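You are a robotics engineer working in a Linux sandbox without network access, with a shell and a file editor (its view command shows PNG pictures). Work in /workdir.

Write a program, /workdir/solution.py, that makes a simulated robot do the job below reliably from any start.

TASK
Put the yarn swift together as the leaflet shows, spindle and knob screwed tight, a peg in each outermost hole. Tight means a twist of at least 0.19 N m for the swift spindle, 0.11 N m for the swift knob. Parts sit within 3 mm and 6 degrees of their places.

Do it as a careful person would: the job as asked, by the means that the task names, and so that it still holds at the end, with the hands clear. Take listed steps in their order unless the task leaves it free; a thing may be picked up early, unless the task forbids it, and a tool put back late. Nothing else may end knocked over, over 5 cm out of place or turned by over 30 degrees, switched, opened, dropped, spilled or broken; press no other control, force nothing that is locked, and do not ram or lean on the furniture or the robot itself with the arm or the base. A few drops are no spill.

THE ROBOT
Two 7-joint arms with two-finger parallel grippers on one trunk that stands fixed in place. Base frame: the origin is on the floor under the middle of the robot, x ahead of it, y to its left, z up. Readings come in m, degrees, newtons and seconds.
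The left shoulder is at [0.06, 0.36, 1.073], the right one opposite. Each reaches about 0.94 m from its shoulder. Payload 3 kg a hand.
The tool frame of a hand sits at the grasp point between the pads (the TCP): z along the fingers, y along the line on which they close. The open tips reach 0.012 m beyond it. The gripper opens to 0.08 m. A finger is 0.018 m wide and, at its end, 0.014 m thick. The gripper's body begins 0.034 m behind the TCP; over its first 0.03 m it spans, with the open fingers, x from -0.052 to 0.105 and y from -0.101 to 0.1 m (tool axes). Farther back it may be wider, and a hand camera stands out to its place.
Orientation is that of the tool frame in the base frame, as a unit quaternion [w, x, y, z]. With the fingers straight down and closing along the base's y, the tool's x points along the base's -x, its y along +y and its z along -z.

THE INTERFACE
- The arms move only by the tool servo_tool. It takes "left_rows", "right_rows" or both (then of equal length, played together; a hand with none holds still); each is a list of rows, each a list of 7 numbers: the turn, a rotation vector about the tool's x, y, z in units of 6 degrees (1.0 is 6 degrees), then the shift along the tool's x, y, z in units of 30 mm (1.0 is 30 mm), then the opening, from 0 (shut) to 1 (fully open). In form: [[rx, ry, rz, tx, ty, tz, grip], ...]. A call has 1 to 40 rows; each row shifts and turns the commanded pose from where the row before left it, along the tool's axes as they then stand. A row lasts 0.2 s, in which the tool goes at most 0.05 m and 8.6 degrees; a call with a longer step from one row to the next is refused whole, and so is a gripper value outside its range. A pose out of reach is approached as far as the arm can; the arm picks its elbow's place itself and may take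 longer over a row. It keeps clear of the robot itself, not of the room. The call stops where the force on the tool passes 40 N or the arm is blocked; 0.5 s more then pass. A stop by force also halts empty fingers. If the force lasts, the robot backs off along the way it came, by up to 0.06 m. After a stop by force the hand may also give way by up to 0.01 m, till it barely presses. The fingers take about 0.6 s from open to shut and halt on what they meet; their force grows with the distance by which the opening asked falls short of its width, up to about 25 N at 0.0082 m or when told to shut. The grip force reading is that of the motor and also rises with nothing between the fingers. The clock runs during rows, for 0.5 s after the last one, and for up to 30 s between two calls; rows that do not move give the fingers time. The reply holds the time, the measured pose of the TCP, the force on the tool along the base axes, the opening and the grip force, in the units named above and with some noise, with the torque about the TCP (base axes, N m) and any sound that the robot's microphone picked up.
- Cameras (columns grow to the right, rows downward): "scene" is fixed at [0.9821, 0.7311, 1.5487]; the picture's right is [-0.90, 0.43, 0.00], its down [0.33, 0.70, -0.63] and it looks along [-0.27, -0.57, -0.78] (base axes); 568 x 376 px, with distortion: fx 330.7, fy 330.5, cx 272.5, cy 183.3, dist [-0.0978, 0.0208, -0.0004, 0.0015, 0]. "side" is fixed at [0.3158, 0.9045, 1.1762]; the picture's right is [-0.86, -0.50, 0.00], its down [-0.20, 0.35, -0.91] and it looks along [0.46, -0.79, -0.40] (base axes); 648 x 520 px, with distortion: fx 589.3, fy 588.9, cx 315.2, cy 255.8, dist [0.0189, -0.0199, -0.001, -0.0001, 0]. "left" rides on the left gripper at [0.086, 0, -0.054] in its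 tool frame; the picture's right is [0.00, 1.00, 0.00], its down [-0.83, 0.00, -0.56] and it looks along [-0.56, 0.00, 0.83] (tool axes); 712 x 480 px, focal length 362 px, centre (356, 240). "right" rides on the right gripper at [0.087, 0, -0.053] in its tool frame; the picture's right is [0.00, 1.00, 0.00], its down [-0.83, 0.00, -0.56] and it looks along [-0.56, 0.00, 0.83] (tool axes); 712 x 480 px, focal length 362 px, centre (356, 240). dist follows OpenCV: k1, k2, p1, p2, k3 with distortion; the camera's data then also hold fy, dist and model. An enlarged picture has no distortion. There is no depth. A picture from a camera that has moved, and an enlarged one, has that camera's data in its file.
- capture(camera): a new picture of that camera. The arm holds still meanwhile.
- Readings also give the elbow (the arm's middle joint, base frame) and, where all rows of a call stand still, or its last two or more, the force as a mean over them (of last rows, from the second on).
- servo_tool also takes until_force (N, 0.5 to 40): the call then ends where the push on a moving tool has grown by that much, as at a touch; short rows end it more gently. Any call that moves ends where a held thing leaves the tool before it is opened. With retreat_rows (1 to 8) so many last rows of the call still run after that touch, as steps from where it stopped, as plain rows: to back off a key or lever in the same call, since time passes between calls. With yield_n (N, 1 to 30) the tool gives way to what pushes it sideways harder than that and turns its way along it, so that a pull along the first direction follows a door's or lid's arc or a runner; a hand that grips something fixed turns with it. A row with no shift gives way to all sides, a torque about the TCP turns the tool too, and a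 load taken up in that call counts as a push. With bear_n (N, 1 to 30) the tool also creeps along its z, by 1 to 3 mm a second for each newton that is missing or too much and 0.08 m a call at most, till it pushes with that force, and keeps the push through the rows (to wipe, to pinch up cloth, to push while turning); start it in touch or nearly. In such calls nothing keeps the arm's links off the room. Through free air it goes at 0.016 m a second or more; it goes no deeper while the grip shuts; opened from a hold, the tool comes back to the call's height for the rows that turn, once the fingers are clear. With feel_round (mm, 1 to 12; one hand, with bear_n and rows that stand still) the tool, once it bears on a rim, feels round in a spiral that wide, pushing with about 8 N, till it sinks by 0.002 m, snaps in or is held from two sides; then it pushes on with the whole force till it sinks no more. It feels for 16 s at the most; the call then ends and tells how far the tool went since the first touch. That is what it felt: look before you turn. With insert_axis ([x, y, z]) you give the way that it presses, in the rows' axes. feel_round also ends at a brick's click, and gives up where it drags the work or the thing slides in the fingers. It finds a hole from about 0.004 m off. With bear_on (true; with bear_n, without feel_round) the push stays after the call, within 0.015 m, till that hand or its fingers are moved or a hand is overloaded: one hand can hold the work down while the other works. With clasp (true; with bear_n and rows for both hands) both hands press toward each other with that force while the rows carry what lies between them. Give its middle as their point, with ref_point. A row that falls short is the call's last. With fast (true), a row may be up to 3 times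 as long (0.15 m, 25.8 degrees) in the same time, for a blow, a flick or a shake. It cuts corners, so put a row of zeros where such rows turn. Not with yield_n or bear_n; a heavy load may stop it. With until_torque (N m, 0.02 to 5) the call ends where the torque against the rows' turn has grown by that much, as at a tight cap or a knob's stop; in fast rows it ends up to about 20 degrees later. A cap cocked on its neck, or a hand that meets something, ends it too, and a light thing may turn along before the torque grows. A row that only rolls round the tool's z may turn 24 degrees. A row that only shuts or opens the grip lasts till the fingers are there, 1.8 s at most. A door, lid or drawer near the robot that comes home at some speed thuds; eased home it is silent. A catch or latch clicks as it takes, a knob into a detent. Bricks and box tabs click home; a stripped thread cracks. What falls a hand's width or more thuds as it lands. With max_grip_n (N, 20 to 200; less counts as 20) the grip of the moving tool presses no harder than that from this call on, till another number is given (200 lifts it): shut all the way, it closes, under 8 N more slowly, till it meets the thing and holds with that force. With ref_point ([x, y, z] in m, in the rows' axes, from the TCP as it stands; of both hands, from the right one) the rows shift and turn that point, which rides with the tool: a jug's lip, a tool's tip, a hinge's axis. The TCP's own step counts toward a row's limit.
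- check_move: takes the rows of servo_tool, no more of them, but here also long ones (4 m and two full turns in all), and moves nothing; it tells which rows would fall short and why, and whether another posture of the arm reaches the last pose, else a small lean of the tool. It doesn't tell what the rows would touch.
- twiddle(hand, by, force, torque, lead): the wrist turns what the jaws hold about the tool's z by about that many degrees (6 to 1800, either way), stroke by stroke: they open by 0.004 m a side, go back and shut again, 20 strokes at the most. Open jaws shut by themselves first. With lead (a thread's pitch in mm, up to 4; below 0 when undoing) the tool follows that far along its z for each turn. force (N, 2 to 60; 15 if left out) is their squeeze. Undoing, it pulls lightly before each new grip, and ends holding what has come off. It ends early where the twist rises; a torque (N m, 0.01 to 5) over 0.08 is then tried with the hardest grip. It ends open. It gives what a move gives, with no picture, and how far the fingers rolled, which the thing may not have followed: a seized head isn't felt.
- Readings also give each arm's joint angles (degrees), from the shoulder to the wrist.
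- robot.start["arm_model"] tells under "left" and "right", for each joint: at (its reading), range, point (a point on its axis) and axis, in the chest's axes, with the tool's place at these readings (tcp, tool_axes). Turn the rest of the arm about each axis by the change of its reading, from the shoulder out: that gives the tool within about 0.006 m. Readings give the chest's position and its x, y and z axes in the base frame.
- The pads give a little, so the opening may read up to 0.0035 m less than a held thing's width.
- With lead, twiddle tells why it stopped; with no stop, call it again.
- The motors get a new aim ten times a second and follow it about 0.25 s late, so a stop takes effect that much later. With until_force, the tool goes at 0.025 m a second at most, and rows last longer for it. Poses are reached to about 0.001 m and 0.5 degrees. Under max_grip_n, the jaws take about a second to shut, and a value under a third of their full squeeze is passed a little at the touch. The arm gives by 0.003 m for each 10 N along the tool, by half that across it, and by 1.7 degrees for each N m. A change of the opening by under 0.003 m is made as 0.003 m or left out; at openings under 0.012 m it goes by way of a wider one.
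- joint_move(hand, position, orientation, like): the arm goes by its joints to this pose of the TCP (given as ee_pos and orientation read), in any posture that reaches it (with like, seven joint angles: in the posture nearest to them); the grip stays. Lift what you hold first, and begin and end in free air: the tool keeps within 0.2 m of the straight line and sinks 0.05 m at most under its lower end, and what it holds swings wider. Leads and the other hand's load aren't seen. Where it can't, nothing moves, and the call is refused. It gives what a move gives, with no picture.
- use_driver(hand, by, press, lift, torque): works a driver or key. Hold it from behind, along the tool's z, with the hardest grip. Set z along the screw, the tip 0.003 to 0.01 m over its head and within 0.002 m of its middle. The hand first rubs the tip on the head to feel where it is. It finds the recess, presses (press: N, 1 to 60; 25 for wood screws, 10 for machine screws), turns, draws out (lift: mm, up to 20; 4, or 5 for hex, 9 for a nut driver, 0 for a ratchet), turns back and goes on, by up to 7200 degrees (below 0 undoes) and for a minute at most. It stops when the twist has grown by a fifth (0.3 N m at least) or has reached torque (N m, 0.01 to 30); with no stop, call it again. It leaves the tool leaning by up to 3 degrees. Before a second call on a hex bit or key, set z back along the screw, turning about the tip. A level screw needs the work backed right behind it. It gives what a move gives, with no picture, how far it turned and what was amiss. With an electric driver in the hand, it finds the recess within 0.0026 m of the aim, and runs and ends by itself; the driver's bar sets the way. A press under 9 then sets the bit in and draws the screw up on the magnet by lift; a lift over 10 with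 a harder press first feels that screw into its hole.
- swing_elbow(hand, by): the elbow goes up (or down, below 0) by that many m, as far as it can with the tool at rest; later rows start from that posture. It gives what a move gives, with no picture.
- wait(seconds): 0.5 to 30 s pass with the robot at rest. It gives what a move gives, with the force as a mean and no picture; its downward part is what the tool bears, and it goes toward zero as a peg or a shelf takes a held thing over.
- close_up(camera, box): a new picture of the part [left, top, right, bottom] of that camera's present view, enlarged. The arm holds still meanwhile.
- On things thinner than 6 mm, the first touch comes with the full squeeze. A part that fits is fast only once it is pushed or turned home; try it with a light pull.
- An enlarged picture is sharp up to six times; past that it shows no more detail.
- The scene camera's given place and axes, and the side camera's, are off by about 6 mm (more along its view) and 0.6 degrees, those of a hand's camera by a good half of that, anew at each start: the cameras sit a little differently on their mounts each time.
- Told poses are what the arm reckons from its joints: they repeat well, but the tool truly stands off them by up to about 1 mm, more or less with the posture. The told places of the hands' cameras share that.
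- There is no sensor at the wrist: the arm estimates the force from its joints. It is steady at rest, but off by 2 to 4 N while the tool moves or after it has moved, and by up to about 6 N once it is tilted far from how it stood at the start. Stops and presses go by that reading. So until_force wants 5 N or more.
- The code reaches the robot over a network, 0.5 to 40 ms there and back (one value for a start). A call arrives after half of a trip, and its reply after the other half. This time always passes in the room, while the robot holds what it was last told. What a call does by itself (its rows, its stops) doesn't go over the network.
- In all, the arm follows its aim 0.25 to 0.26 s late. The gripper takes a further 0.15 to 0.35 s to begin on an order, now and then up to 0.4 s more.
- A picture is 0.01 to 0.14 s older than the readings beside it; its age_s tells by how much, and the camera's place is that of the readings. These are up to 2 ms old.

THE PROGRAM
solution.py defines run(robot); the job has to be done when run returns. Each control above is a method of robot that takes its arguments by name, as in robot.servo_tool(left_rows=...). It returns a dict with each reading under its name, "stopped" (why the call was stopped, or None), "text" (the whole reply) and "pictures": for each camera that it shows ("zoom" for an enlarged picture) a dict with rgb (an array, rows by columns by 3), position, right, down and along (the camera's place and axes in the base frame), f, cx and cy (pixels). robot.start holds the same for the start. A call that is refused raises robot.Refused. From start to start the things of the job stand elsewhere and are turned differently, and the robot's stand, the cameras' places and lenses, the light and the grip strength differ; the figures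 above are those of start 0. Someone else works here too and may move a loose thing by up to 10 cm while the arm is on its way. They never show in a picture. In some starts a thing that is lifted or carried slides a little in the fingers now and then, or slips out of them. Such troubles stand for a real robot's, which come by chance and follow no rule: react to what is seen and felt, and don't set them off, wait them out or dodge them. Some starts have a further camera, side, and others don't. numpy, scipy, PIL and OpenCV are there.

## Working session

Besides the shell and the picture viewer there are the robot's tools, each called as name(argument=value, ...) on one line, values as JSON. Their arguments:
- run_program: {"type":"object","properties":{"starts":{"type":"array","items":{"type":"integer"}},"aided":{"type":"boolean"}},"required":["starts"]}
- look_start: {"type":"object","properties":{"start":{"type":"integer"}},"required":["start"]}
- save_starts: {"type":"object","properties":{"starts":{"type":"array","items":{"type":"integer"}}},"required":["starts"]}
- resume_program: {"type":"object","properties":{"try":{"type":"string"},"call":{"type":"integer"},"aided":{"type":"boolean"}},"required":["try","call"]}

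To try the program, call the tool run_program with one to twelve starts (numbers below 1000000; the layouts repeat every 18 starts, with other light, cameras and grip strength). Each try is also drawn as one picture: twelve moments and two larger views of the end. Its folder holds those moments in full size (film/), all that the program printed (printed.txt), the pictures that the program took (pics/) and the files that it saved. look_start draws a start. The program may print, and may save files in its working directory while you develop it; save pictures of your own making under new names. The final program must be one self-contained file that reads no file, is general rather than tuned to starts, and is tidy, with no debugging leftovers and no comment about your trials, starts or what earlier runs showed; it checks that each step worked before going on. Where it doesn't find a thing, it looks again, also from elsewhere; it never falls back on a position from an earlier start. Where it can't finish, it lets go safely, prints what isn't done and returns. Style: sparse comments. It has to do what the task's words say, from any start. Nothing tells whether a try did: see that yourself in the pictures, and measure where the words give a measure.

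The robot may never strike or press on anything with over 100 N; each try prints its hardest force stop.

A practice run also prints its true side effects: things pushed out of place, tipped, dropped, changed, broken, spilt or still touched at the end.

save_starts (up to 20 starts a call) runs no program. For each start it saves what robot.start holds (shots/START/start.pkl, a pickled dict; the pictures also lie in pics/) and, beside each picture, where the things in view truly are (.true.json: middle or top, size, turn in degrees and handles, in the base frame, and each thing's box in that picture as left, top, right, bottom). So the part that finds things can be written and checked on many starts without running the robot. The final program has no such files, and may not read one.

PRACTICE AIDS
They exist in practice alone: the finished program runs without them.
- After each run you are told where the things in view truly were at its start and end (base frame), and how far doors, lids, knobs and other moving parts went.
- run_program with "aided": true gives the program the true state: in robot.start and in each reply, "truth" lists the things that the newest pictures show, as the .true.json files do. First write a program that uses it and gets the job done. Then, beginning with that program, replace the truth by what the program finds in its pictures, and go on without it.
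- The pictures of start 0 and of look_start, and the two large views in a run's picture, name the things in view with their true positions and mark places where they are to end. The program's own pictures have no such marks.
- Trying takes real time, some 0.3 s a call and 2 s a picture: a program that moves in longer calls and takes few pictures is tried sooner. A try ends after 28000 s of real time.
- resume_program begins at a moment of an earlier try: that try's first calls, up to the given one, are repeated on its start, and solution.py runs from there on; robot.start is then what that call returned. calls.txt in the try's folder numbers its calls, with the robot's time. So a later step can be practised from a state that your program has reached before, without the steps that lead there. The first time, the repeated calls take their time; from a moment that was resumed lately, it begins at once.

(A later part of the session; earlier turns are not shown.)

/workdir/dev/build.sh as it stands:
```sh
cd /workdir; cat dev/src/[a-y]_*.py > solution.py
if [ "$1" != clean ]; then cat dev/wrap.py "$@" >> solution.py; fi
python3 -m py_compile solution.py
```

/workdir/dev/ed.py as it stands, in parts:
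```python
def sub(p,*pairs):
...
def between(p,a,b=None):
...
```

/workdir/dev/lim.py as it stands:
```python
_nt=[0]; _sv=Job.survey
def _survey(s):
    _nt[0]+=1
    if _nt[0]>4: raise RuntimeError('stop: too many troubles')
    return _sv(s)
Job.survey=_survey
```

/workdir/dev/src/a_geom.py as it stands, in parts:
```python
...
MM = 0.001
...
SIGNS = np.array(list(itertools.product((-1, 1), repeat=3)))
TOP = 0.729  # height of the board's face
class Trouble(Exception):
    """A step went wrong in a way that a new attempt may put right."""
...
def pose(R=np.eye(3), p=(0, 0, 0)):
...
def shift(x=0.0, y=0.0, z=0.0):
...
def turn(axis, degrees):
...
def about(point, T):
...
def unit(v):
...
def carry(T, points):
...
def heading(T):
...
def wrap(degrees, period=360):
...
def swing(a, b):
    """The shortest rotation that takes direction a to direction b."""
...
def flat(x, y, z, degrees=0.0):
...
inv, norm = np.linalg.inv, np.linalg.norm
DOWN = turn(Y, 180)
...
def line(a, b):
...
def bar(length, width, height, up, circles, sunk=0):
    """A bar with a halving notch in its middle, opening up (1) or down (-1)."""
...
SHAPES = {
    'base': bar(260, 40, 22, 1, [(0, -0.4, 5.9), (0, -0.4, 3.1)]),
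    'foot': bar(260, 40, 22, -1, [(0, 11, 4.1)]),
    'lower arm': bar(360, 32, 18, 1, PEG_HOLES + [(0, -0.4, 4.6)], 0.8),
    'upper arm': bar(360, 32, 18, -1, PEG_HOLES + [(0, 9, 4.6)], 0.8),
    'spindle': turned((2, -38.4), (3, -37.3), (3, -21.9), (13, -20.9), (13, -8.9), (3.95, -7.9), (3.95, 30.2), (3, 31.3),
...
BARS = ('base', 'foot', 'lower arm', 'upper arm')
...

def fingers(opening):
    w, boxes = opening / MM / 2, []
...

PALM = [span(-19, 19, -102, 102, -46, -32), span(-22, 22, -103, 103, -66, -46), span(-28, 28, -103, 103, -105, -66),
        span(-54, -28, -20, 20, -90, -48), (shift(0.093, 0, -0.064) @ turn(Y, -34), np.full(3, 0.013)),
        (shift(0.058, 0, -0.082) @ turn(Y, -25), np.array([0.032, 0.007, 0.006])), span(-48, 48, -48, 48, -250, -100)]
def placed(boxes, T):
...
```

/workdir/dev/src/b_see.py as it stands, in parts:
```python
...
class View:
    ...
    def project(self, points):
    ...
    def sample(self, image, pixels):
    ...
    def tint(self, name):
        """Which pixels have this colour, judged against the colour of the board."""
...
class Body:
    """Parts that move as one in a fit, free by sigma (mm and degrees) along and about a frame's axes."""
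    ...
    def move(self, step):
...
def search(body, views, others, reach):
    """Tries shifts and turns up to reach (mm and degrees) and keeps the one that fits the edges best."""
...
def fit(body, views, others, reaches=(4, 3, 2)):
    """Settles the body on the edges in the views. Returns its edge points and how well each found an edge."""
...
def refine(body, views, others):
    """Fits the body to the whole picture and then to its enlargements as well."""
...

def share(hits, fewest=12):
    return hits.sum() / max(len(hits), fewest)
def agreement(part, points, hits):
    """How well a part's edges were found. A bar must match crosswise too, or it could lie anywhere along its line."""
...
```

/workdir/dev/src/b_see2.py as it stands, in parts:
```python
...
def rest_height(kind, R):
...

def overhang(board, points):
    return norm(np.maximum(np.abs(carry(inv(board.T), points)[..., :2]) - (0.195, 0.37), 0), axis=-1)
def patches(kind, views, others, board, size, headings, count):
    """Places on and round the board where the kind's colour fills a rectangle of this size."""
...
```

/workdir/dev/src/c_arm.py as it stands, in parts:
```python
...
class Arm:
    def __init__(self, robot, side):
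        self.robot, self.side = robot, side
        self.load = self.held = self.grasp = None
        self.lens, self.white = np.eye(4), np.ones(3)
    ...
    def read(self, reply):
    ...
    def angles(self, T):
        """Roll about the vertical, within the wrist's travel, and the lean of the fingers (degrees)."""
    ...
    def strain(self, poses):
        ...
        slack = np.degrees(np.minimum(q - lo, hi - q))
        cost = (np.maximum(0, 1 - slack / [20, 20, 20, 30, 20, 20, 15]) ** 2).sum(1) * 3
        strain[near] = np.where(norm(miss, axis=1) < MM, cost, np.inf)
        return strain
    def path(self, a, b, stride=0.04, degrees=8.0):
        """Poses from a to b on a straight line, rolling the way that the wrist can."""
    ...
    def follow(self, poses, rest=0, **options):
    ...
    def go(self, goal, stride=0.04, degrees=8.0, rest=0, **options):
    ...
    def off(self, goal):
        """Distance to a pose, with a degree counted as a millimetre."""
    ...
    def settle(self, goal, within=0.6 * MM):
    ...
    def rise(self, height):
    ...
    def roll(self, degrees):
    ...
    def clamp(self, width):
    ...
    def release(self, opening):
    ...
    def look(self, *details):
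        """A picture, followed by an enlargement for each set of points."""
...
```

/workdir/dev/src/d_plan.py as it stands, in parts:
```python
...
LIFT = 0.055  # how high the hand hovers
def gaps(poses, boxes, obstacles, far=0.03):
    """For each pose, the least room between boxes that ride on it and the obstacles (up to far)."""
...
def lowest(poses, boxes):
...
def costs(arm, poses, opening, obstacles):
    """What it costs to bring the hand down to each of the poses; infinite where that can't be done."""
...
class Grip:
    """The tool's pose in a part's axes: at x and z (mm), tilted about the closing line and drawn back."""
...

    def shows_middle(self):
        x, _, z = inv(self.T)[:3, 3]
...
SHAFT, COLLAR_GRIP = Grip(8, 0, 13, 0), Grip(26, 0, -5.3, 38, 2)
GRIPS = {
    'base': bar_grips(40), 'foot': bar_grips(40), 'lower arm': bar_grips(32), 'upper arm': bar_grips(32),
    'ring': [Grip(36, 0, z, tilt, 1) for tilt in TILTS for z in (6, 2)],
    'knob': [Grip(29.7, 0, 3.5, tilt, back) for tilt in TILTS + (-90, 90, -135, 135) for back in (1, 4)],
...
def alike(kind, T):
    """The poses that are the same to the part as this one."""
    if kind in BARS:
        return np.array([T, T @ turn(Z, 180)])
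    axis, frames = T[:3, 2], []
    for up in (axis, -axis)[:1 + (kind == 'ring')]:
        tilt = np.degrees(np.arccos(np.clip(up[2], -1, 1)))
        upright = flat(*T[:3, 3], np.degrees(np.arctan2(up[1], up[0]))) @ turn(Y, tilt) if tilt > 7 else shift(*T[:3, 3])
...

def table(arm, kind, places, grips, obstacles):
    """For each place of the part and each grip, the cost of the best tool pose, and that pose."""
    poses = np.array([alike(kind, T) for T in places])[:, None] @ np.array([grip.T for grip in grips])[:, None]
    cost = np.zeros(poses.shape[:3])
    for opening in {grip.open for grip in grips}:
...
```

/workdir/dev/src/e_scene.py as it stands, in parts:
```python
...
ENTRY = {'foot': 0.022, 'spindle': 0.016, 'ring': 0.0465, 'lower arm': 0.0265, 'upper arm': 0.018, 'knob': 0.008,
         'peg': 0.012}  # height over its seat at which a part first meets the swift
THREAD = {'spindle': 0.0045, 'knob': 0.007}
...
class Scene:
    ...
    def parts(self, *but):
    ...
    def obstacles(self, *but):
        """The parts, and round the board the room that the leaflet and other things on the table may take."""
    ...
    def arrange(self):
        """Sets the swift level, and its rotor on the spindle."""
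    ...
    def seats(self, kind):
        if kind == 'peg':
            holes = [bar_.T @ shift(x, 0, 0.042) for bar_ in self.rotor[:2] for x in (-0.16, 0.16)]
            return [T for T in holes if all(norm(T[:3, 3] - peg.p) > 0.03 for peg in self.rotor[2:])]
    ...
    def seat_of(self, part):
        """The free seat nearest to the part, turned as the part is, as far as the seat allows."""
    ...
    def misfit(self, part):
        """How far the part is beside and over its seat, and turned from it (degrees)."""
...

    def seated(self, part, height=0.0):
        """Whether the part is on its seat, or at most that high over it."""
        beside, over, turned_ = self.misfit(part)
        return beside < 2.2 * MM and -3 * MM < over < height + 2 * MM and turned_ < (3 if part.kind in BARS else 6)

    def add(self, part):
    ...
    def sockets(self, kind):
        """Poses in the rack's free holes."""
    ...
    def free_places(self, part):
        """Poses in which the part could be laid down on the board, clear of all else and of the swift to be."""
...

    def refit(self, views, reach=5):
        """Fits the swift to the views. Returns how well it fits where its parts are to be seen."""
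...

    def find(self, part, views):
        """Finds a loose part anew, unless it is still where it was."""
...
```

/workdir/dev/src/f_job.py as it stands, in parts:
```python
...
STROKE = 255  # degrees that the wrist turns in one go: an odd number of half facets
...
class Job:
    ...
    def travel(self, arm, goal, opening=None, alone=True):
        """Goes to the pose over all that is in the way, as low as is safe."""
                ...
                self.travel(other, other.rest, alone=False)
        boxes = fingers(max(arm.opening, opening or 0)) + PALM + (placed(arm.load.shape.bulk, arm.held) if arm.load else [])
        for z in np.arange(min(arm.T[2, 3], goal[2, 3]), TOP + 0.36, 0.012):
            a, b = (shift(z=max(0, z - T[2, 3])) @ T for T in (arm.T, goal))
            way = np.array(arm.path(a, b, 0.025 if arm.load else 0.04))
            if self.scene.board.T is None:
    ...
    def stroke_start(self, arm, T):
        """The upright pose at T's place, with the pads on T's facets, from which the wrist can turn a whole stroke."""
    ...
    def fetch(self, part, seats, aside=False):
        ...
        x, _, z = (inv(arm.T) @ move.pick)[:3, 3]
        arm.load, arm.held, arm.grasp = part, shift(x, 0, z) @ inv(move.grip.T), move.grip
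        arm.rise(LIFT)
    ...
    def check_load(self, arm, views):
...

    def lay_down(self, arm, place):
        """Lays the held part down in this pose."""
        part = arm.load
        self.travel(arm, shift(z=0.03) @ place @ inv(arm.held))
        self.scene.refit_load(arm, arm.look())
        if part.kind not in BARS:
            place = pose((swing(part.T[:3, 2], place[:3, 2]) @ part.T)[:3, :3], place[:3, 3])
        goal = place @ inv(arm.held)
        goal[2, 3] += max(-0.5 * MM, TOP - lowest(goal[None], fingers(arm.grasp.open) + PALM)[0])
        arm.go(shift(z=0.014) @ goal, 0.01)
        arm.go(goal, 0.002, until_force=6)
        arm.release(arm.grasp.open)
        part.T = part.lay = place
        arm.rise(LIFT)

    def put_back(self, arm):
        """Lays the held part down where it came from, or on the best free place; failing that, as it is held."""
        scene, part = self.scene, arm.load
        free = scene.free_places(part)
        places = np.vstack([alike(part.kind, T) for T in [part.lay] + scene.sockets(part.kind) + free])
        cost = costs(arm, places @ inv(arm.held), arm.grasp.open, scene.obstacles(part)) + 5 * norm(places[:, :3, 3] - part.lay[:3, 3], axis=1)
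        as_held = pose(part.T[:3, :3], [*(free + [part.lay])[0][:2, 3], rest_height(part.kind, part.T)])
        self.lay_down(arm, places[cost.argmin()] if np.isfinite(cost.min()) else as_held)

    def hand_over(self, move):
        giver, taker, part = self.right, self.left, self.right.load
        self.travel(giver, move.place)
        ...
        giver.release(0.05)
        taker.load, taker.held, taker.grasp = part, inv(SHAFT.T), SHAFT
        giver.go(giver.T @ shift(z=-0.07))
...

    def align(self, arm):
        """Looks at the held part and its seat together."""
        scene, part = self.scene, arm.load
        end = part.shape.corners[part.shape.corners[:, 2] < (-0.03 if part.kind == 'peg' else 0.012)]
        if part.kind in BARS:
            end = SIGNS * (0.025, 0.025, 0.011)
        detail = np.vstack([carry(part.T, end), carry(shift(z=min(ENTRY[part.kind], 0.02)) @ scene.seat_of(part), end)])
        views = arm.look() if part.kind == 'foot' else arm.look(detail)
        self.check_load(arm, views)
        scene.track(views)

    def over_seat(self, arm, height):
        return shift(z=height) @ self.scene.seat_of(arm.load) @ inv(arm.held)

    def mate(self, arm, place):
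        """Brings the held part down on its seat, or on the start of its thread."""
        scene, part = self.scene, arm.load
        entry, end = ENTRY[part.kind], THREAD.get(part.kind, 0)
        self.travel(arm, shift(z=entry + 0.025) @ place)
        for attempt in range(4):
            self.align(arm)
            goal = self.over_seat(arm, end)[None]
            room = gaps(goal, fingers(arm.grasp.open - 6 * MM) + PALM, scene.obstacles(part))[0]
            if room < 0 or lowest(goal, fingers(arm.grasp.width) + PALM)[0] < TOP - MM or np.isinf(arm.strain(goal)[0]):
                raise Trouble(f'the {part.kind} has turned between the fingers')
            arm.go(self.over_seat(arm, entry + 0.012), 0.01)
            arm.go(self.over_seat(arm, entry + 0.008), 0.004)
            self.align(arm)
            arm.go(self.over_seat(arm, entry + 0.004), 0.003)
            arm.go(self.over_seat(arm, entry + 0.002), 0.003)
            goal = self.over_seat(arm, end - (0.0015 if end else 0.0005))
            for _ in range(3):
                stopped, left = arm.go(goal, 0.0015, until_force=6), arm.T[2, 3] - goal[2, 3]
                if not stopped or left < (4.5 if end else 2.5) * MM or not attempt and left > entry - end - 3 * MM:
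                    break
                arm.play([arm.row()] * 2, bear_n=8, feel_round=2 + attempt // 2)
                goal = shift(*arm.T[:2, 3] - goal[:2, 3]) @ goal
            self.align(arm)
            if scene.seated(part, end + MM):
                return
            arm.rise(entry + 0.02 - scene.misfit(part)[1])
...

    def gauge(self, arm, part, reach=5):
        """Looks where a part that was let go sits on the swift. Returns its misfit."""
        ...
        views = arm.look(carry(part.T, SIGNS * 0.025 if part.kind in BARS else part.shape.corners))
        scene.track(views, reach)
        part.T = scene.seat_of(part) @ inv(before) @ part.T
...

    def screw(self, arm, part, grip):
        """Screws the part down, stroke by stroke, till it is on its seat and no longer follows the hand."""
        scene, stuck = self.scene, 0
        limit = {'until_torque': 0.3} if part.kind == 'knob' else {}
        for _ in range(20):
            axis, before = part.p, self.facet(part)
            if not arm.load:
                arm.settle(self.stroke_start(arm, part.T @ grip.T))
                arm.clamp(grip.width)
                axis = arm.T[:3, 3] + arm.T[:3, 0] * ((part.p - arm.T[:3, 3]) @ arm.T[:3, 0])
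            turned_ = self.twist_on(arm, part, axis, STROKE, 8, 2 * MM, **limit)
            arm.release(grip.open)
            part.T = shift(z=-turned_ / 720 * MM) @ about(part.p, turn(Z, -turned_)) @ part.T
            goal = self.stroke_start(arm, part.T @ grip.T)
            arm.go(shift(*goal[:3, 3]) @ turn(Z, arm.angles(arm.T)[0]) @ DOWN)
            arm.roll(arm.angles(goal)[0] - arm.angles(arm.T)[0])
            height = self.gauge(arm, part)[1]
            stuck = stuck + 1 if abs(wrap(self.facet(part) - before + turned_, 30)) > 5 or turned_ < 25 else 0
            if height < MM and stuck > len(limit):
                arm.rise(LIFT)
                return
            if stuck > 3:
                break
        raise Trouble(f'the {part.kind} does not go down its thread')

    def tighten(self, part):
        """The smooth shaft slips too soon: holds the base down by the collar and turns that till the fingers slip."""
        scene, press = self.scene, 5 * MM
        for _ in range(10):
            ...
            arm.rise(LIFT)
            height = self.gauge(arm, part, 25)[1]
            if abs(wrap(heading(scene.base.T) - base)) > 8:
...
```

```bash
cd /workdir; cat dev/ed.py; cat dev/t10.py; cp -r dev/src dev/src_025
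```

```text
def sub(p,*pairs):
    p='/workdir/dev/src/'+p; s=open(p).read()
    for a,b in pairs:
        assert s.count(a)==1,(p,a[:80],s.count(a))
        s=s.replace(a,b)
    open(p,'w').write(s)
def between(p,a,b=None):
    s=open('/workdir/dev/src/'+p).read(); i=s.index(a); return s[i:s.index(b,i)] if b else s[i:]
exec(open('/workdir/dev/off.py').read())
import time
class R0: pass
def true_scene(s,J):
    sc=J.scene; tp=true_parts(s)
    for p in tp:
        t=getattr(p,'true',None)
        if p.kind in('board','rack','base'): getattr(sc,p.kind).T=p.T
        else:
            q=[q for q in sc.loose if q.kind==p.kind and q.T is None][0]; q.T=p.T
            if p.kind in('spindle','ring') and t['tilt']>5: q.T=POSES[s][p.kind]
    return sc
if not os.path.exists('/tmp/poses.pkl'):
    __name__='x'; exec(open('/workdir/dev/t6.py').read()); POSES={}
    for s in range(18):
        _,V=views_of(str(s)); tp=true_parts(s); board,rack=[p for p in tp if p.kind in('board','rack')]; POSES[s]={}
        for v in V:
            anchor(v,[board,rack],[]); P=carry(board.T,np.random.uniform(-1,1,(900,3))*[0.19,0.36,0]); P=P[v.open_to(P,[])]
            if len(P): v.arm.white=np.median(v.sample(v.rgb,v.project(P)[0][None])[0],0); v.tint('red')
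        for p in tp:
            if p.kind in('spindle','ring') and p.true['tilt']>5:
                sc,T=find_small(p.kind,V,[q for q in tp if q.kind in BARS+('rack','peg')],board); T[:3,3]=p.p; POSES[s][p.kind]=T; print(s,p.kind,sc,lean(T),p.true['tilt'])
    pickle.dump(POSES,open('/tmp/poses.pkl','wb'))
POSES=pickle.load(open('/tmp/poses.pkl','rb'))
def desc(m,part): return f"{m.arm.side[0].upper()} c{m.cost:.1f} x{m.grip.T[0,3]*1000:.0f} t{m.grip.tilt} r{m.arm.angles(m.pick)[0]:.0f}"+(f">{m.arm.angles(m.place)[0]:.0f}" if m.seat else f" ASIDE{m.place[:2,3].round(2)}")
for s in map(int,sys.argv[1:]):
    r=R0(); r.start=pickle.load(open(f'shots/{s}/start.pkl','rb')); J=Job(r); sc=true_scene(s,J); o=f'{s}: '; t0=time.time()
    for n in range(20):
        if not sc.loose: break
        kind=sc.loose[0].kind; part=min([p for p in sc.loose if p.kind==kind],key=lambda p:p.p[0])
        def tr(d):
            global o; o+=' SPIN'
            for p in sc.rotor: p.T=about(sc.base.p,turn(Z,d))@p.T
        J.turn_rotor=tr
        seats=J.handy_holes() if kind=='peg' else sc.seats(kind)
        other=J.hindrance(part); m=J.route(other,sc.seats(other.kind),True) if other else J.route(part,seats); p=other or part
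        if np.isinf(m.cost): o+=f' | {p.kind} IMPOSSIBLE'; 
        else: o+=f' | {p.kind[:3]} {desc(m,p)}'
        if np.isinf(m.cost) and other: other.T=None
        elif np.isinf(m.cost) or m.seat:
            part.T=m.place@inv(m.grip.T) if kind=='peg' else seats[0]; sc.add(part)
        else: p.T=m.place@inv(m.grip.T)
    print(o,'%.0fs'%(time.time()-t0),flush=True)
```

```bash
cd /workdir; cat > /tmp/e1.py <<'EOF'
exec(open('dev/ed.py').read())
sub('a_geom.py', ("PALM = [", "CAMERA = np.array([0.086, 0, -0.054])\nPALM = ["))
sub('b_see.py', ('''def share(hits, fewest=12):''', '''def best_fit(parts, views, others, sigma, *reaches):
    """Fits the parts where they are, and again after a search within each reach, which must do clearly better."""
    origin, best = [part.T for part in parts], (-1.0,)
    for k, reach in enumerate([None, *reaches]):
        if k < 2 or best[0] < 0.8:
            put(parts, origin)
            if reach:
                search(Body(parts, (9,) * 6), views[:1], others, reach)
            hits = refine(Body(parts, sigma), views, others)[1]
            if share(hits, 40) > best[0] + 0.04:
                best = share(hits, 40), [part.T for part in parts], hits
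                origin = best[1] if reach else origin
    put(parts, best[1])
    return best[2]


def share(hits, fewest=12):'''))
sub('a_geom.py', ('''def fingers(opening):''', '''def put(parts, poses):
    for part, T in zip(parts, poses):
        part.T = T


def fingers(opening):'''))
sub('c_arm.py', ('''        cost = (np.maximum(0, 1 - slack / [20, 20, 20, 30, 20, 20, 15]) ** 2).sum(1) * 3
''', '''        cost = 3 * (np.maximum(0, 1 - slack / [20, 20, 20, 30, 20, 20, 15]) ** 2 + np.maximum(0, 1 - slack / 4) ** 2).sum(1)
'''), ("self.load = self.held = self.grasp = None", "self.load = self.held = self.grasp = self.taken = None"))
sub('d_plan.py', (between('d_plan.py', '    def shows_middle', 'TILTS ='), '''    def blindness(self):
        """What it costs that the camera sees the middle of a bar at a low angle, or not at all."""
        (x, _, z), eye = inv(self.T)[:3, 3] - CAMERA, carry(self.T, CAMERA)
        elevation = np.degrees(np.arctan2(eye[2] - 0.01, abs(eye[0])))
        shown = 8 < np.degrees(np.arctan2(-x, z + 0.015)) < 60 and elevation > 20
        return (max(0, 50 - elevation) / 12) ** 2 if shown else np.inf


def bar_grips(kind, width):
    grips = [Grip(width, s * x, 5.5, tilt, back) for s in (-1, 1) for x in (36, 50, 70, 90, 110)
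             for tilt in (-34, -25, -12, 0, 12, 25, 34) for back in (0, 2)]
    room = gaps(np.array([grip.T for grip in grips]), PALM, SHAPES[kind].bulk)
    return [grip for grip, r in zip(grips, room) if r > 3 * MM]


'''), ("""    'base': bar_grips(40), 'foot': bar_grips(40), 'lower arm': bar_grips(32), 'upper arm': bar_grips(32),
""", """    **{kind: bar_grips(kind, width) for kind, width in zip(BARS, (40, 40, 32, 32))},
"""), ('''def table(arm, kind, places, grips, obstacles):
    """For each place of the part and each grip, the cost of the best tool pose, and that pose."""
    poses = np.array([alike(kind, T) for T in places])[:, None] @ np.array([grip.T for grip in grips])[:, None]
''', '''def table(arm, places, grips, obstacles):
    """For each place (a set of equal poses of a part) and each grip, the cost of the best tool pose, and that pose."""
    poses = np.array(places)[:, None] @ np.array([grip.T for grip in grips])[:, None]
'''))
sub('e_scene.py', ("shift(x, 0, 0.042)", "shift(x, 0, 0.041)"), ("'peg': 0.012}", "'peg': 0.013}"),
    ('''    def seated(self, part, height=0.0):
        """Whether the part is on its seat, or at most that high over it."""
        beside, over, turned_ = self.misfit(part)
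        return beside < 2.2 * MM and -3 * MM < over < height + 2 * MM and turned_ < (3 if part.kind in BARS else 6)
''', '''    def seated(self, part, height=0.0, slack=0):
        """Whether the part is on its seat, or at most that high over it and turned by slack degrees more."""
        beside, over, turned_ = self.misfit(part)
        return beside < 2.2 * MM and -3 * MM < over < height + 2 * MM and turned_ < slack + (3 if part.kind in BARS else 6)
'''),
    (between('e_scene.py', '    def refit(self', '    def find(self'), '''    def refit(self, views, reach=5, degrees=3):
        """Fits the swift to the views. Returns how well it fits where its parts are to be seen."""
        self.arrange()
        others, wide = self.parts(), (reach, reach, 0, 0, 0, degrees)
        hits = [best_fit(self.stand + self.rotor, views, others, (3, 3, 1.5, 0.25, 0.25, 2), wide)]
        if self.rotor:
            spun, tipped = (1.5, 1.5, 0, 0, 0, 10), (0, 0, 0, 4, 4, 3)
            hits = [best_fit(self.rotor, views, others, (1.5, 1.5, 1.5, 0.7, 0.7, 3), spun, tipped),
                    best_fit(self.stand, views, others, (1, 1, 1, 0.2, 0.2, 2), spun)]
        elif len(self.stand) > 1:  # the foot has play in its notch
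            groups = self.stand[1:2], self.stand[:1] + self.stand[2:]
            hits = [fit(Body(group, (0.3, 0.3, 0.05, 0.02, 0.02, 0.2)), views, others, (4, 3))[1] for group in groups]
        return share(np.concatenate(hits), 40)

    def track(self, views, reach=5, degrees=3):
        """Follows the swift from where it was, further afield if it doesn't fit there."""
        group, best = self.stand + self.rotor, (0.0, None)
        before = [part.T for part in group]
        for turned_, wider in ((0, 0), (0, 10), (-15, 4), (-30, 4)):
            if best[0] < 0.62:
                put(group, about(before[0][:3, 3], turn(Z, turned_)) @ np.array(before))
                score = self.refit(views, reach + wider, max(degrees, 8 * bool(wider))) - 0.05 * bool(wider)
                best = max(best, (score, [part.T for part in group]), key=lambda b: b[0])
        put(group, best[1] if best[0] > 0.5 else before)
        if best[0] <= 0.5:
            raise Trouble('the swift is not where it was')

    def find_swift(self, views):
        """Finds the swift as far as it is built: where it was, or else wherever there is a walnut bar."""
        group, before, best = self.stand + self.rotor, self.base.T, (0.0, None)
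        shape = np.array([inv(before) @ part.T for part in group])
        spots = patches('base', views, self.loose, self.board, (0.26, 0.04), np.arange(0, 180, 2), 2)
        starts = [before] + [flat(*p, before[2, 3], heading(before) + wrap(a - heading(before), 90)) for p, a in spots]
        for spin, start in itertools.product((0, 20, -20, 40, -40, 60, -60, 80, -80) if self.rotor else (0,), starts):
            if best[0] < 0.75:
                put(group, [start @ turn(Z, spin * (part in self.rotor)) @ T for part, T in zip(group, shape)])
                self.refit(views, 20, 10)
                best = max(best, (self.refit(views), [part.T for part in group]), key=lambda b: b[0])
        put(group, best[1] if best[0] > 0.55 else before @ shape)
        if best[0] <= 0.55:
            raise Trouble('the swift was not found')

    def refit_load(self, arm, views):
        """Finds how the part lies between the fingers. Returns how well it fits."""
        part, others, tool = arm.load, self.parts(), views[0].tool
        frame = tool @ turn(Y, np.degrees(np.arctan2(arm.held[0, 2], arm.held[2, 2])))
        best, facets = (0.0, tool @ arm.held), 15 * (part.kind in THREAD)
        for slide, pivot_, good in ((0, 0, 1), (5, 0, 0.85), (14, 0, 0.7), *((6, a, 0.62) for a in (14, -14, 28, -28))):
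            if best[0] < good:
                part.T = tool @ turn(Y, pivot_) @ arm.held
                search(Body([part], (9,) * 6, frame), views[:1], others, (slide, 0, slide, 0, min(2 * slide, 12), 0))
                search(Body([part], (9,) * 6, part.T), views, others, (0, 0, 0, 0, 0, facets))
                score = agreement(part, *refine(Body([part], (1.5, 0.3, 1.5, 0.7, 2, 0.7 + facets), frame), views, others))
                best = max(best, (score - slide / 200 - abs(pivot_) / 500, part.T), key=lambda b: b[0])
        arm.held = inv(tool) @ best[1]
        part.T = arm.T @ arm.held
        return best[0]

'''))
EOF
python3 /tmp/e1.py; grep -n "table(" dev/src/*.py
```

```text
dev/src/d_plan.py:95:def table(arm, places, grips, obstacles):
dev/src/f_job.py:74:    def seat_table(self, arm, part, seats):
dev/src/f_job.py:78:            cost, poses = table(arm, part.kind, seats, grips, obstacles)
dev/src/f_job.py:96:        rows = [[table(arm, part.kind, [part.T], grips, scene.obstacles(part)) for arm in self.arms],
dev/src/f_job.py:97:                [self.seat_table(arm, part, seats) for arm in self.arms]]
dev/src/f_job.py:105:            rows.append([table(arm, part.kind, places, grips, obstacles) for arm in self.arms])
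dev/src/f_job.py:126:                if other.kind not in BARS and min(table(arm, other.kind, [other.T], GRIPS[other.kind], obstacles)[0].min()
dev/src/f_job.py:367:            cost = table(self.right, 'peg', seats, GRIPS['peg'][:5], self.scene.obstacles())[0].min(1)
```

```bash
cd /workdir; cat > /tmp/e2.py <<'EOF'
exec(open('dev/ed.py').read())
sub('d_plan.py', ('''def table(arm, places, grips, obstacles):
    """For each place (a set of equal poses of a part) and each grip, the cost of the best tool pose, and that pose."""
    poses = np.array(places)[:, None] @ np.array([grip.T for grip in grips])[:, None]
''', '''def table(arm, kind, places, grips, obstacles):
    """For each place of the part and each grip, the cost of the best tool pose, and that pose."""
    poses = np.array([alike(kind, T) for T in places])[:, None] @ np.array([grip.T for grip in grips])[:, None]
'''), ('''        return np.array([T, T @ turn(Z, 180)])
''', '''        return np.array([T, T @ turn(Z, 180)])
    if kind == 'peg hole':  # with the camera looking across the arm, an error in depth only turns the rotor
        return np.array([T @ turn(Z, s * a) for s in (-1, 1) for a in (70, 90, 110)])
'''))
sub('f_job.py',
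(between('f_job.py', "        boxes = fingers(max(arm.opening", "        for z in np.arange(min"), '''        boxes = fingers(max(arm.opening, opening or 0)) + PALM
        for droop in (-7, 7) if arm.load else ():
            boxes += placed(arm.load.shape.bulk, turn(Y, droop) @ arm.held)
'''),
('''            cost, poses = table(arm, part.kind, seats, grips, obstacles)
            return cost + [0 if part.kind not in BARS or grip.shows_middle() else np.inf for grip in grips], poses
''', '''            cost, poses = table(arm, 'peg hole' if part.kind == 'peg' else part.kind, seats, grips, obstacles)
            return cost + [grip.blindness() if part.kind in BARS else 0 for grip in grips], poses
'''),
("table(self.right, 'peg', seats,", "table(self.right, 'peg hole', seats,"),
("arm.load, arm.held, arm.grasp = part, shift(x, 0, z) @ inv(move.grip.T), move.grip",
 "arm.load, arm.held, arm.grasp, arm.taken = part, shift(x, 0, z) @ inv(move.grip.T), move.grip, arm.T"),
("taker.load, taker.held, taker.grasp = part, inv(SHAFT.T), SHAFT", "taker.load, taker.held, taker.grasp, taker.taken = part, inv(SHAFT.T), SHAFT, DOWN"),
(between('f_job.py', "    def lay_down", "    def hand_over"), '''    def lay_down(self, arm, place):
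        """Lays the held part down in this pose."""
        part = arm.load
        self.travel(arm, shift(z=0.04) @ place @ inv(arm.held))
        if part.kind not in BARS:
            self.scene.refit_load(arm, arm.look())
            place = pose((swing(part.T[:3, 2], place[:3, 2]) @ part.T)[:3, :3], place[:3, 3])
        goal = place @ inv(arm.held)
        goal[2, 3] += max(-0.5 * MM, TOP - lowest(goal[None], fingers(arm.grasp.open) + PALM)[0])
        arm.go(shift(z=0.014) @ goal, 0.01)
        arm.go(goal, 0.002, until_force=8)
        arm.release(arm.grasp.open)
        part.T = part.lay = place
        arm.rise(LIFT)

    def put_back(self, arm):
        """Lays the held part down where it came from or on a free place; failing that, with the hand as it took it."""
        scene, part = self.scene, arm.load
        places = np.vstack([alike(part.kind, T) for T in [part.lay] + scene.sockets(part.kind) + scene.free_places(part)])
        cost = costs(arm, places @ inv(arm.held), arm.grasp.open, scene.obstacles(part))
        cost += 15 * norm(places[:, :3, 3] - part.lay[:3, 3], axis=1)
        R = arm.taken @ arm.held
        self.lay_down(arm, places[cost.argmin()] if np.isfinite(cost.min())
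                      else pose(R[:3, :3], [*part.lay[:2, 3], rest_height(part.kind, R)]))

'''),
(between('f_job.py', "    def align", "    def gauge"), '''    def align(self, arm):
        """Looks at the held part and its seat together."""
        scene, part = self.scene, arm.load
        end = part.shape.corners[part.shape.corners[:, 2] < (-0.03 if part.kind == 'peg' else 0.012)]
        if part.kind in BARS:
            end = SIGNS * (0.025, 0.025, 0.011)
        detail = np.vstack([carry(part.T, end), carry(shift(z=min(ENTRY[part.kind], 0.02)) @ scene.seat_of(part), end)])
        views = arm.look() if part.kind == 'foot' else arm.look(detail)
        self.check_load(arm, views)
        scene.track(views)
        return views

    def over_seat(self, arm, height):
        return shift(z=height) @ self.scene.seat_of(arm.load) @ inv(arm.held)

    def sink(self, arm, height, stir):
        """Lowers the held part to this height over its seat; with stir, in circles of that radius."""
        goal = self.over_seat(arm, height)
        for _ in range(2):
            way = arm.path(arm.T, goal, 0.3 * MM if stir else 1.5 * MM)
            radii = stir * np.minimum(1, np.minimum(np.arange(len(way)), np.arange(len(way))[::-1]) / 5)
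            way = [shift(r * np.cos(0.9 * i), r * np.sin(0.9 * i)) @ T for i, (r, T) in enumerate(zip(radii, way))]
            if not arm.follow(way, until_force=7 if stir else 5) or arm.T[2, 3] < goal[2, 3] + 3 * MM:
                break

    def mate(self, arm, place):
        """Brings the held part down on its seat, or on the start of its thread."""
        scene, part = self.scene, arm.load
        entry, end = ENTRY[part.kind], THREAD.get(part.kind, 0)
        beside = 0.05 * np.sign(place[:3, 1] @ (arm.pivots[0] - place[:3, 3])) * (part.kind in BARS)  # a bar hides its seat
        for stir in (0, 1.2 * MM, 1.8 * MM, 1.2 * MM):
            self.travel(arm, shift(z=entry + 0.025) @ place @ shift(y=beside))
            self.align(arm)
            goal = self.over_seat(arm, end)[None]
            room = gaps(goal, fingers(arm.grasp.open - 6 * MM) + PALM, scene.obstacles(part))[0]
            if room < 0 or lowest(goal, fingers(arm.grasp.width) + PALM)[0] < TOP - MM:
                raise Trouble(f'the {part.kind} has turned between the fingers')
            arm.go(self.over_seat(arm, entry + 0.016), 0.015)
            arm.go(self.over_seat(arm, entry + 0.008), 0.004)
            if arm.off(self.over_seat(arm, entry + 0.008)) > 4 * MM:
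                raise Trouble(f'the {part.kind} cannot be brought over its place')
            self.align(arm)
            arm.go(self.over_seat(arm, entry + 0.004), 0.003)
            arm.settle(self.over_seat(arm, entry + 0.002))
            self.sink(arm, end - (0.0015 if end else 0.0005), stir)
            views = self.align(arm)
            if scene.seated(part, end + (MM if end else 2 * MM), 4 * (part.kind in BARS)) and not spigot_shows(part, views):
                return
            arm.rise(entry + 0.02 - scene.misfit(part)[1])
            place = self.over_seat(arm, 0)
        raise Trouble(f'the {part.kind} does not go into its place')

'''),
("def gauge(self, arm, part, reach=5):", "def gauge(self, arm, part, degrees=3):"),
("scene.track(views, reach)", "scene.track(views, 5, degrees)"),
("height = self.gauge(arm, part, 25)[1]", "height = self.gauge(arm, part, 10)[1]"),
(between('f_job.py', "    def screw", "    def tighten"), '''    def screw(self, arm, part, grip):
        """Screws the part down in strokes that stop at a rise of the twist, till a short one that doesn't stop fails to turn it."""
        scene, firm = self.scene, False
        for _ in range(22):
            before = self.facet(part)
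            if not arm.load:
                arm.settle(self.stroke_start(arm, scene.seat_of(part) @ shift(z=scene.misfit(part)[1]) @ grip.T))
                arm.clamp(grip.width)
            axis = arm.T[:3, 3] + arm.T[:3, 0] * (((part.p if arm.load else scene.base.p) - arm.T[:3, 3]) @ arm.T[:3, 0])
            if firm:
                turned_ = self.twist_on(arm, part, axis, 15, 3, 2.5 * MM)
            else:
                turned_ = self.twist_on(arm, part, axis, STROKE, 7.5, 2 * MM, until_torque=0.15)
            arm.release(grip.open)
            part.T = shift(z=-turned_ / 720 * MM) @ about(part.p, turn(Z, -turned_)) @ part.T
            goal = self.stroke_start(arm, part.T @ grip.T)
            arm.go(shift(*goal[:3, 3]) @ turn(Z, arm.angles(arm.T)[0]) @ DOWN)
            arm.roll(arm.angles(goal)[0] - arm.angles(arm.T)[0])
            height, moved = self.gauge(arm, part, 10)[1], before - self.facet(part)
            if firm and abs(wrap(moved, 30)) < 5:
                if height > 2 * MM:
                    break
                arm.rise(LIFT)
                return
            firm = not firm and (turned_ < STROKE - 10 or abs(wrap(moved - turned_, 30)) > 5)
        raise Trouble(f'the {part.kind} does not go down its thread')

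'''))
sub('b_see2.py', ('''def overhang(''', '''def spigot_shows(part, views):
    """Whether the thin end of a peg is to be seen, as it isn't in a hole."""
    if part.kind != 'peg':
        return False
    view, eye = views[-1], carry(inv(part.T), views[-1].T[:3, 3])
    points = carry(part.T, line((0, 0, -44), (0, 0, -40))[0] + 5 * MM * unit(eye * (1, 1, 0)))
    return view.sample(view.tint('teal'), view.project(points)[0][None]).mean() > 0.5


def overhang('''))
EOF
python3 /tmp/e2.py; sh dev/build.sh dev/lim.py; (python3 dev/t10.py 0 1 2 3 4 5 6 7 8 > /tmp/a.txt &  python3 dev/t10.py 9 10 11 12 13 14 15 16 17 > /tmp/b.txt; wait); cat /tmp/a.txt /tmp/b.txt
```

```text
0:  | foo R c9.1 x71 t34 r180>180 | spi R c4.3 x2 t102 r48>-90 | rin L c4.3 x-0 t0 r-0>0 | low L c2.8 x36 t0 r0>-90 | upp L c3.6 x50 t0 r-0>0 | kno L c15.4 x-1 t-12 r-0 ASIDE[0.6  0.32] | kno L c1.3 x-0 t0 r-0>60 | peg R c2.1 x0 t0 r0>0 | peg R c2.1 x0 t0 r0>70 SPIN | peg R c2.2 x0 t0 r-0>70 SPIN | peg R c3.3 x0 t-25 r0>70 7s
1:  | rin L c10.5 x-0 t0 r-0 ASIDE[0.65 0.07] | foo R c9.1 x71 t34 r180>180 | spi R c4.1 x2 t102 r-39>-90 | rin L c4.3 x-0 t0 r0>0 | kno L c10.0 x-0 t-12 r-60 ASIDE[0.65 0.02] | low L c3.4 x36 t0 r-0>-90 | upp L c3.6 x50 t0 r0>0 | kno L c1.4 x-0 t0 r0>60 | peg R c2.1 x0 t0 r0>0 | peg R c2.1 x0 t0 r0>70 SPIN | peg R c2.2 x0 t0 r0>70 SPIN | peg R c3.3 x0 t-25 r0>70 9s
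2:  | rin L c10.0 x-0 t0 r-0 ASIDE[0.6  0.27] | foo R c9.1 x71 t34 r180>180 | spi R c4.1 x2 t102 r-34>-90 | rin L c4.0 x-0 t0 r-0>0 | low L c2.8 x36 t0 r0>-90 | upp L c3.6 x50 t0 r-0>0 | kno L c1.4 x-0 t0 r0>60 | peg R c2.1 x0 t0 r0>0 | peg R c2.1 x0 t0 r0>70 SPIN | peg R c2.2 x0 t0 r-0>70 SPIN | peg R c3.3 x0 t-25 r0>70 5s
3:  | rin L c10.5 x-0 t0 r0 ASIDE[0.65 0.07] | foo R c9.1 x71 t34 r180>180 | spi R c4.8 x2 t102 r-2>-90 | rin L c4.3 x-0 t0 r0>0 | low L c2.8 x36 t0 r0>-90 | upp L c3.6 x50 t0 r-0>0 | kno L c1.4 x-0 t0 r0>60 | peg R c2.1 x0 t0 r0>0 | peg R c2.1 x0 t0 r0>70 SPIN | peg R c2.2 x0 t0 r-0>70 SPIN | peg R c3.3 x0 t-25 r0>70 5s
4:  | foo R c9.1 x71 t34 r180>180 | spi R c4.1 x2 t102 r65>-90 | rin L c4.3 x-0 t0 r30>-0 | low L c2.8 x36 t0 r-0>-90 | upp L c3.9 x50 t0 r-173>0 | kno L c2.7 x-0 t0 r45>60 | peg R c2.1 x0 t0 r0>0 | peg R c2.1 x0 t0 r-0>70 SPIN | peg R c2.2 x0 t0 r-0>70 SPIN | peg R c3.3 x0 t-25 r0>70 3s
5:  | rin L c10.5 x-0 t0 r0 ASIDE[0.65 0.07] | foo R c9.1 x71 t34 r180>180 | spi R c4.0 x-2 t-102 r14>90 | rin L c4.3 x-0 t0 r-0>-0 | low L c2.8 x36 t0 r0>-90 | upp L c3.6 x50 t0 r0>0 | kno L c1.6 x-0 t0 r0>60 | peg R c2.1 x0 t0 r0>0 | peg R c2.1 x0 t0 r-0>70 SPIN | peg R c2.2 x0 t0 r-0>70 SPIN | peg R c3.3 x0 t-25 r-0>70 4s
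6:  | foo R c9.1 x71 t34 r180>180 | spi R c5.0 x-2 t-80 r-82>90 | rin L c4.4 x0 t25 r0>-90 | low L c2.8 x36 t0 r0>-90 | upp L c3.6 x50 t0 r-0>0 | kno L c1.4 x-0 t0 r-0>60 | peg R c2.1 x0 t0 r0>0 | peg R c2.1 x0 t0 r0>70 SPIN | peg R c2.2 x0 t0 r-0>70 SPIN | peg R c3.3 x0 t-25 r0>70 3s
7:  | foo L c3.5 x50 t12 r-188>-180 | spi R c4.8 x2 t112 r96>-90 | rin L c4.6 x0 t12 r2>-0 | low L c2.8 x36 t0 r-0>-90 | upp L c3.6 x50 t0 r0>0 | kno R c10.9 x0 t12 r180 ASIDE[0.66 0.02] | kno L c1.4 x-0 t0 r-0>60 | peg R c2.1 x0 t0 r0>0 | peg R c2.1 x0 t0 r0>70 SPIN | peg R c2.2 x0 t0 r-0>70 SPIN | peg R c3.3 x0 t-25 r0>70 6s
8:  | rin L c10.5 x-0 t0 r0 ASIDE[0.6  0.07] | foo L c5.1 x70 t0 r-185>-180 | spi R c5.2 x2 t102 r-14>-90 | rin L c4.3 x-0 t0 r0>0 | low L c2.8 x36 t0 r-0>-90 | upp L c6.7 x50 t-12 r-5>0 | kno L c1.4 x-0 t0 r-0>60 | peg R c2.1 x0 t0 r0>0 | peg R c2.1 x0 t0 r0>70 SPIN | peg R c2.2 x0 t0 r-0>70 SPIN | peg R c3.3 x0 t-25 r0>70 3s
9:  | foo R c9.1 x71 t34 r180>180 | spi R c18.8 x8 t102 r71 ASIDE[0.59 0.07] | spi R c4.0 x2 t102 r-0>-90 | rin L c4.3 x-0 t0 r0>0 | low L c4.1 x36 t12 r-177>90 | upp L c3.6 x50 t0 r0>0 | kno L c1.4 x-0 t0 r0>60 | peg R c2.1 x0 t0 r0>0 | peg R c2.1 x0 t0 r0>70 SPIN | peg R c2.2 x0 t0 r-0>70 SPIN | peg R c3.3 x0 t-25 r-0>70 7s
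10:  | rin L c10.5 x-0 t0 r0 ASIDE[0.65 0.07] | foo L c3.5 x50 t12 r-183>-180 | spi R c5.1 x2 t112 r27>-90 | rin L c4.3 x-0 t0 r0>-0 | low L c2.8 x36 t0 r-2>-90 | upp L c3.6 x50 t0 r0>0 | kno L c1.4 x-0 t0 r-0>60 | peg R c2.1 x0 t0 r0>0 | peg R c2.1 x0 t0 r0>70 SPIN | peg R c2.2 x0 t0 r0>70 SPIN | peg R c3.3 x0 t-25 r0>70 5s
11:  | foo R c9.4 x71 t34 r180>180 | spi R c24.0 x17 t90 r-46 ASIDE[0.59 0.07] | spi R c4.0 x-2 t-102 r0>90 | rin L c4.3 x-0 t0 r0>0 | low L c2.8 x36 t0 r-0>-90 | upp L c3.6 x50 t0 r0>0 | kno L c1.4 x-0 t0 r0>60 | peg R c2.1 x0 t0 r0>0 | peg R c2.1 x0 t0 r0>70 SPIN | peg R c2.2 x0 t0 r-0>70 SPIN | peg R c3.3 x0 t-25 r0>70 8s
12:  | foo L c22.5 x-111 t-25 r-92 ASIDE[ 0.64 -0.03] | foo L c3.0 x50 t0 r-180>0 | spi R c8.0 x-2 t-102 r32>90 | rin L c4.4 x-0 t0 r-60>0 | low L c2.8 x36 t0 r0>-90 | upp L c3.6 x50 t0 r-0>0 | kno L c1.4 x-0 t0 r0>60 | peg R c2.1 x0 t0 r0>0 | peg R c2.1 x0 t0 r0>70 SPIN | peg R c2.2 x0 t0 r0>70 SPIN | peg R c3.3 x0 t-25 r-0>70 4s
13:  | foo R c9.1 x71 t34 r180>180 | spi R c4.1 x2 t102 r-44>-90 | rin L c4.4 x-0 t0 r-60>0 | low L c2.8 x36 t0 r1>-90 | upp L c3.6 x50 t0 r0>0 | kno L c3.7 x-0 t0 r45>60 | peg R c2.1 x0 t0 r0>0 | peg R c2.1 x0 t0 r0>70 SPIN | peg R c2.2 x0 t0 r0>70 SPIN | peg R c3.3 x0 t-25 r0>70 3s
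14:  | foo R c9.1 x71 t34 r180>180 | spi R c4.0 x2 t102 r13>-90 | rin L c4.1 x-0 t0 r0>0 | low L c2.8 x36 t0 r9>-90 | upp L c3.6 x50 t0 r-0>0 | kno L c1.4 x-0 t0 r0>60 | peg R c2.1 x0 t0 r0>0 | peg R c2.1 x0 t0 r0>70 SPIN | peg R c2.2 x0 t0 r-0>70 SPIN | peg R c3.3 x0 t-25 r0>70 3s
15:  | foo L c10.4 x71 t34 r-180>-180 | spi L c17.3 x8 t102 r-32 ASIDE[0.69 0.02] | spi R c4.0 x2 t102 r-0>-90 | rin L c4.3 x-0 t0 r0>0 | low L c3.4 x36 t0 r0>-90 | upp L c3.6 x50 t0 r0>0 | kno L c1.4 x-0 t0 r0>60 | peg R c2.3 x0 t0 r0>70 | peg R c2.3 x0 t-12 r0>0 SPIN | peg R c2.4 x0 t-12 r0>70 SPIN | peg R c3.4 x0 t-25 r15>70 6s
16:  | rin L c9.4 x-0 t0 r0 ASIDE[0.6  0.32] | foo L c7.3 x70 t25 r-188>-180 | spi L c1.2 x0 t0 r-210>60 | rin L c3.7 x-0 t0 r0>0 | low L c5.2 x36 t0 r0>-90 | upp L c3.8 x50 t0 r-175>0 | kno L c1.4 x-0 t0 r0>60 | peg R c2.1 x0 t0 r0>0 | peg R c2.1 x0 t0 r0>70 SPIN | peg R c2.2 x0 t0 r0>70 SPIN | peg R c3.3 x0 t-25 r-0>70 5s
17:  | foo L c4.6 x70 t12 r-190>-180 | spi R c4.1 x-2 t-102 r-71>90 | rin L c4.4 x-0 t0 r-75>0 | low L c2.8 x36 t0 r0>-90 | upp L c3.6 x50 t0 r-0>0 | kno L c1.4 x-0 t0 r0>60 | peg R c2.1 x0 t0 r0>0 | peg R c2.1 x0 t0 r0>70 SPIN | peg R c2.2 x0 t0 r0>70 SPIN | peg R c3.3 x0 t-25 r0>70 3s
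```

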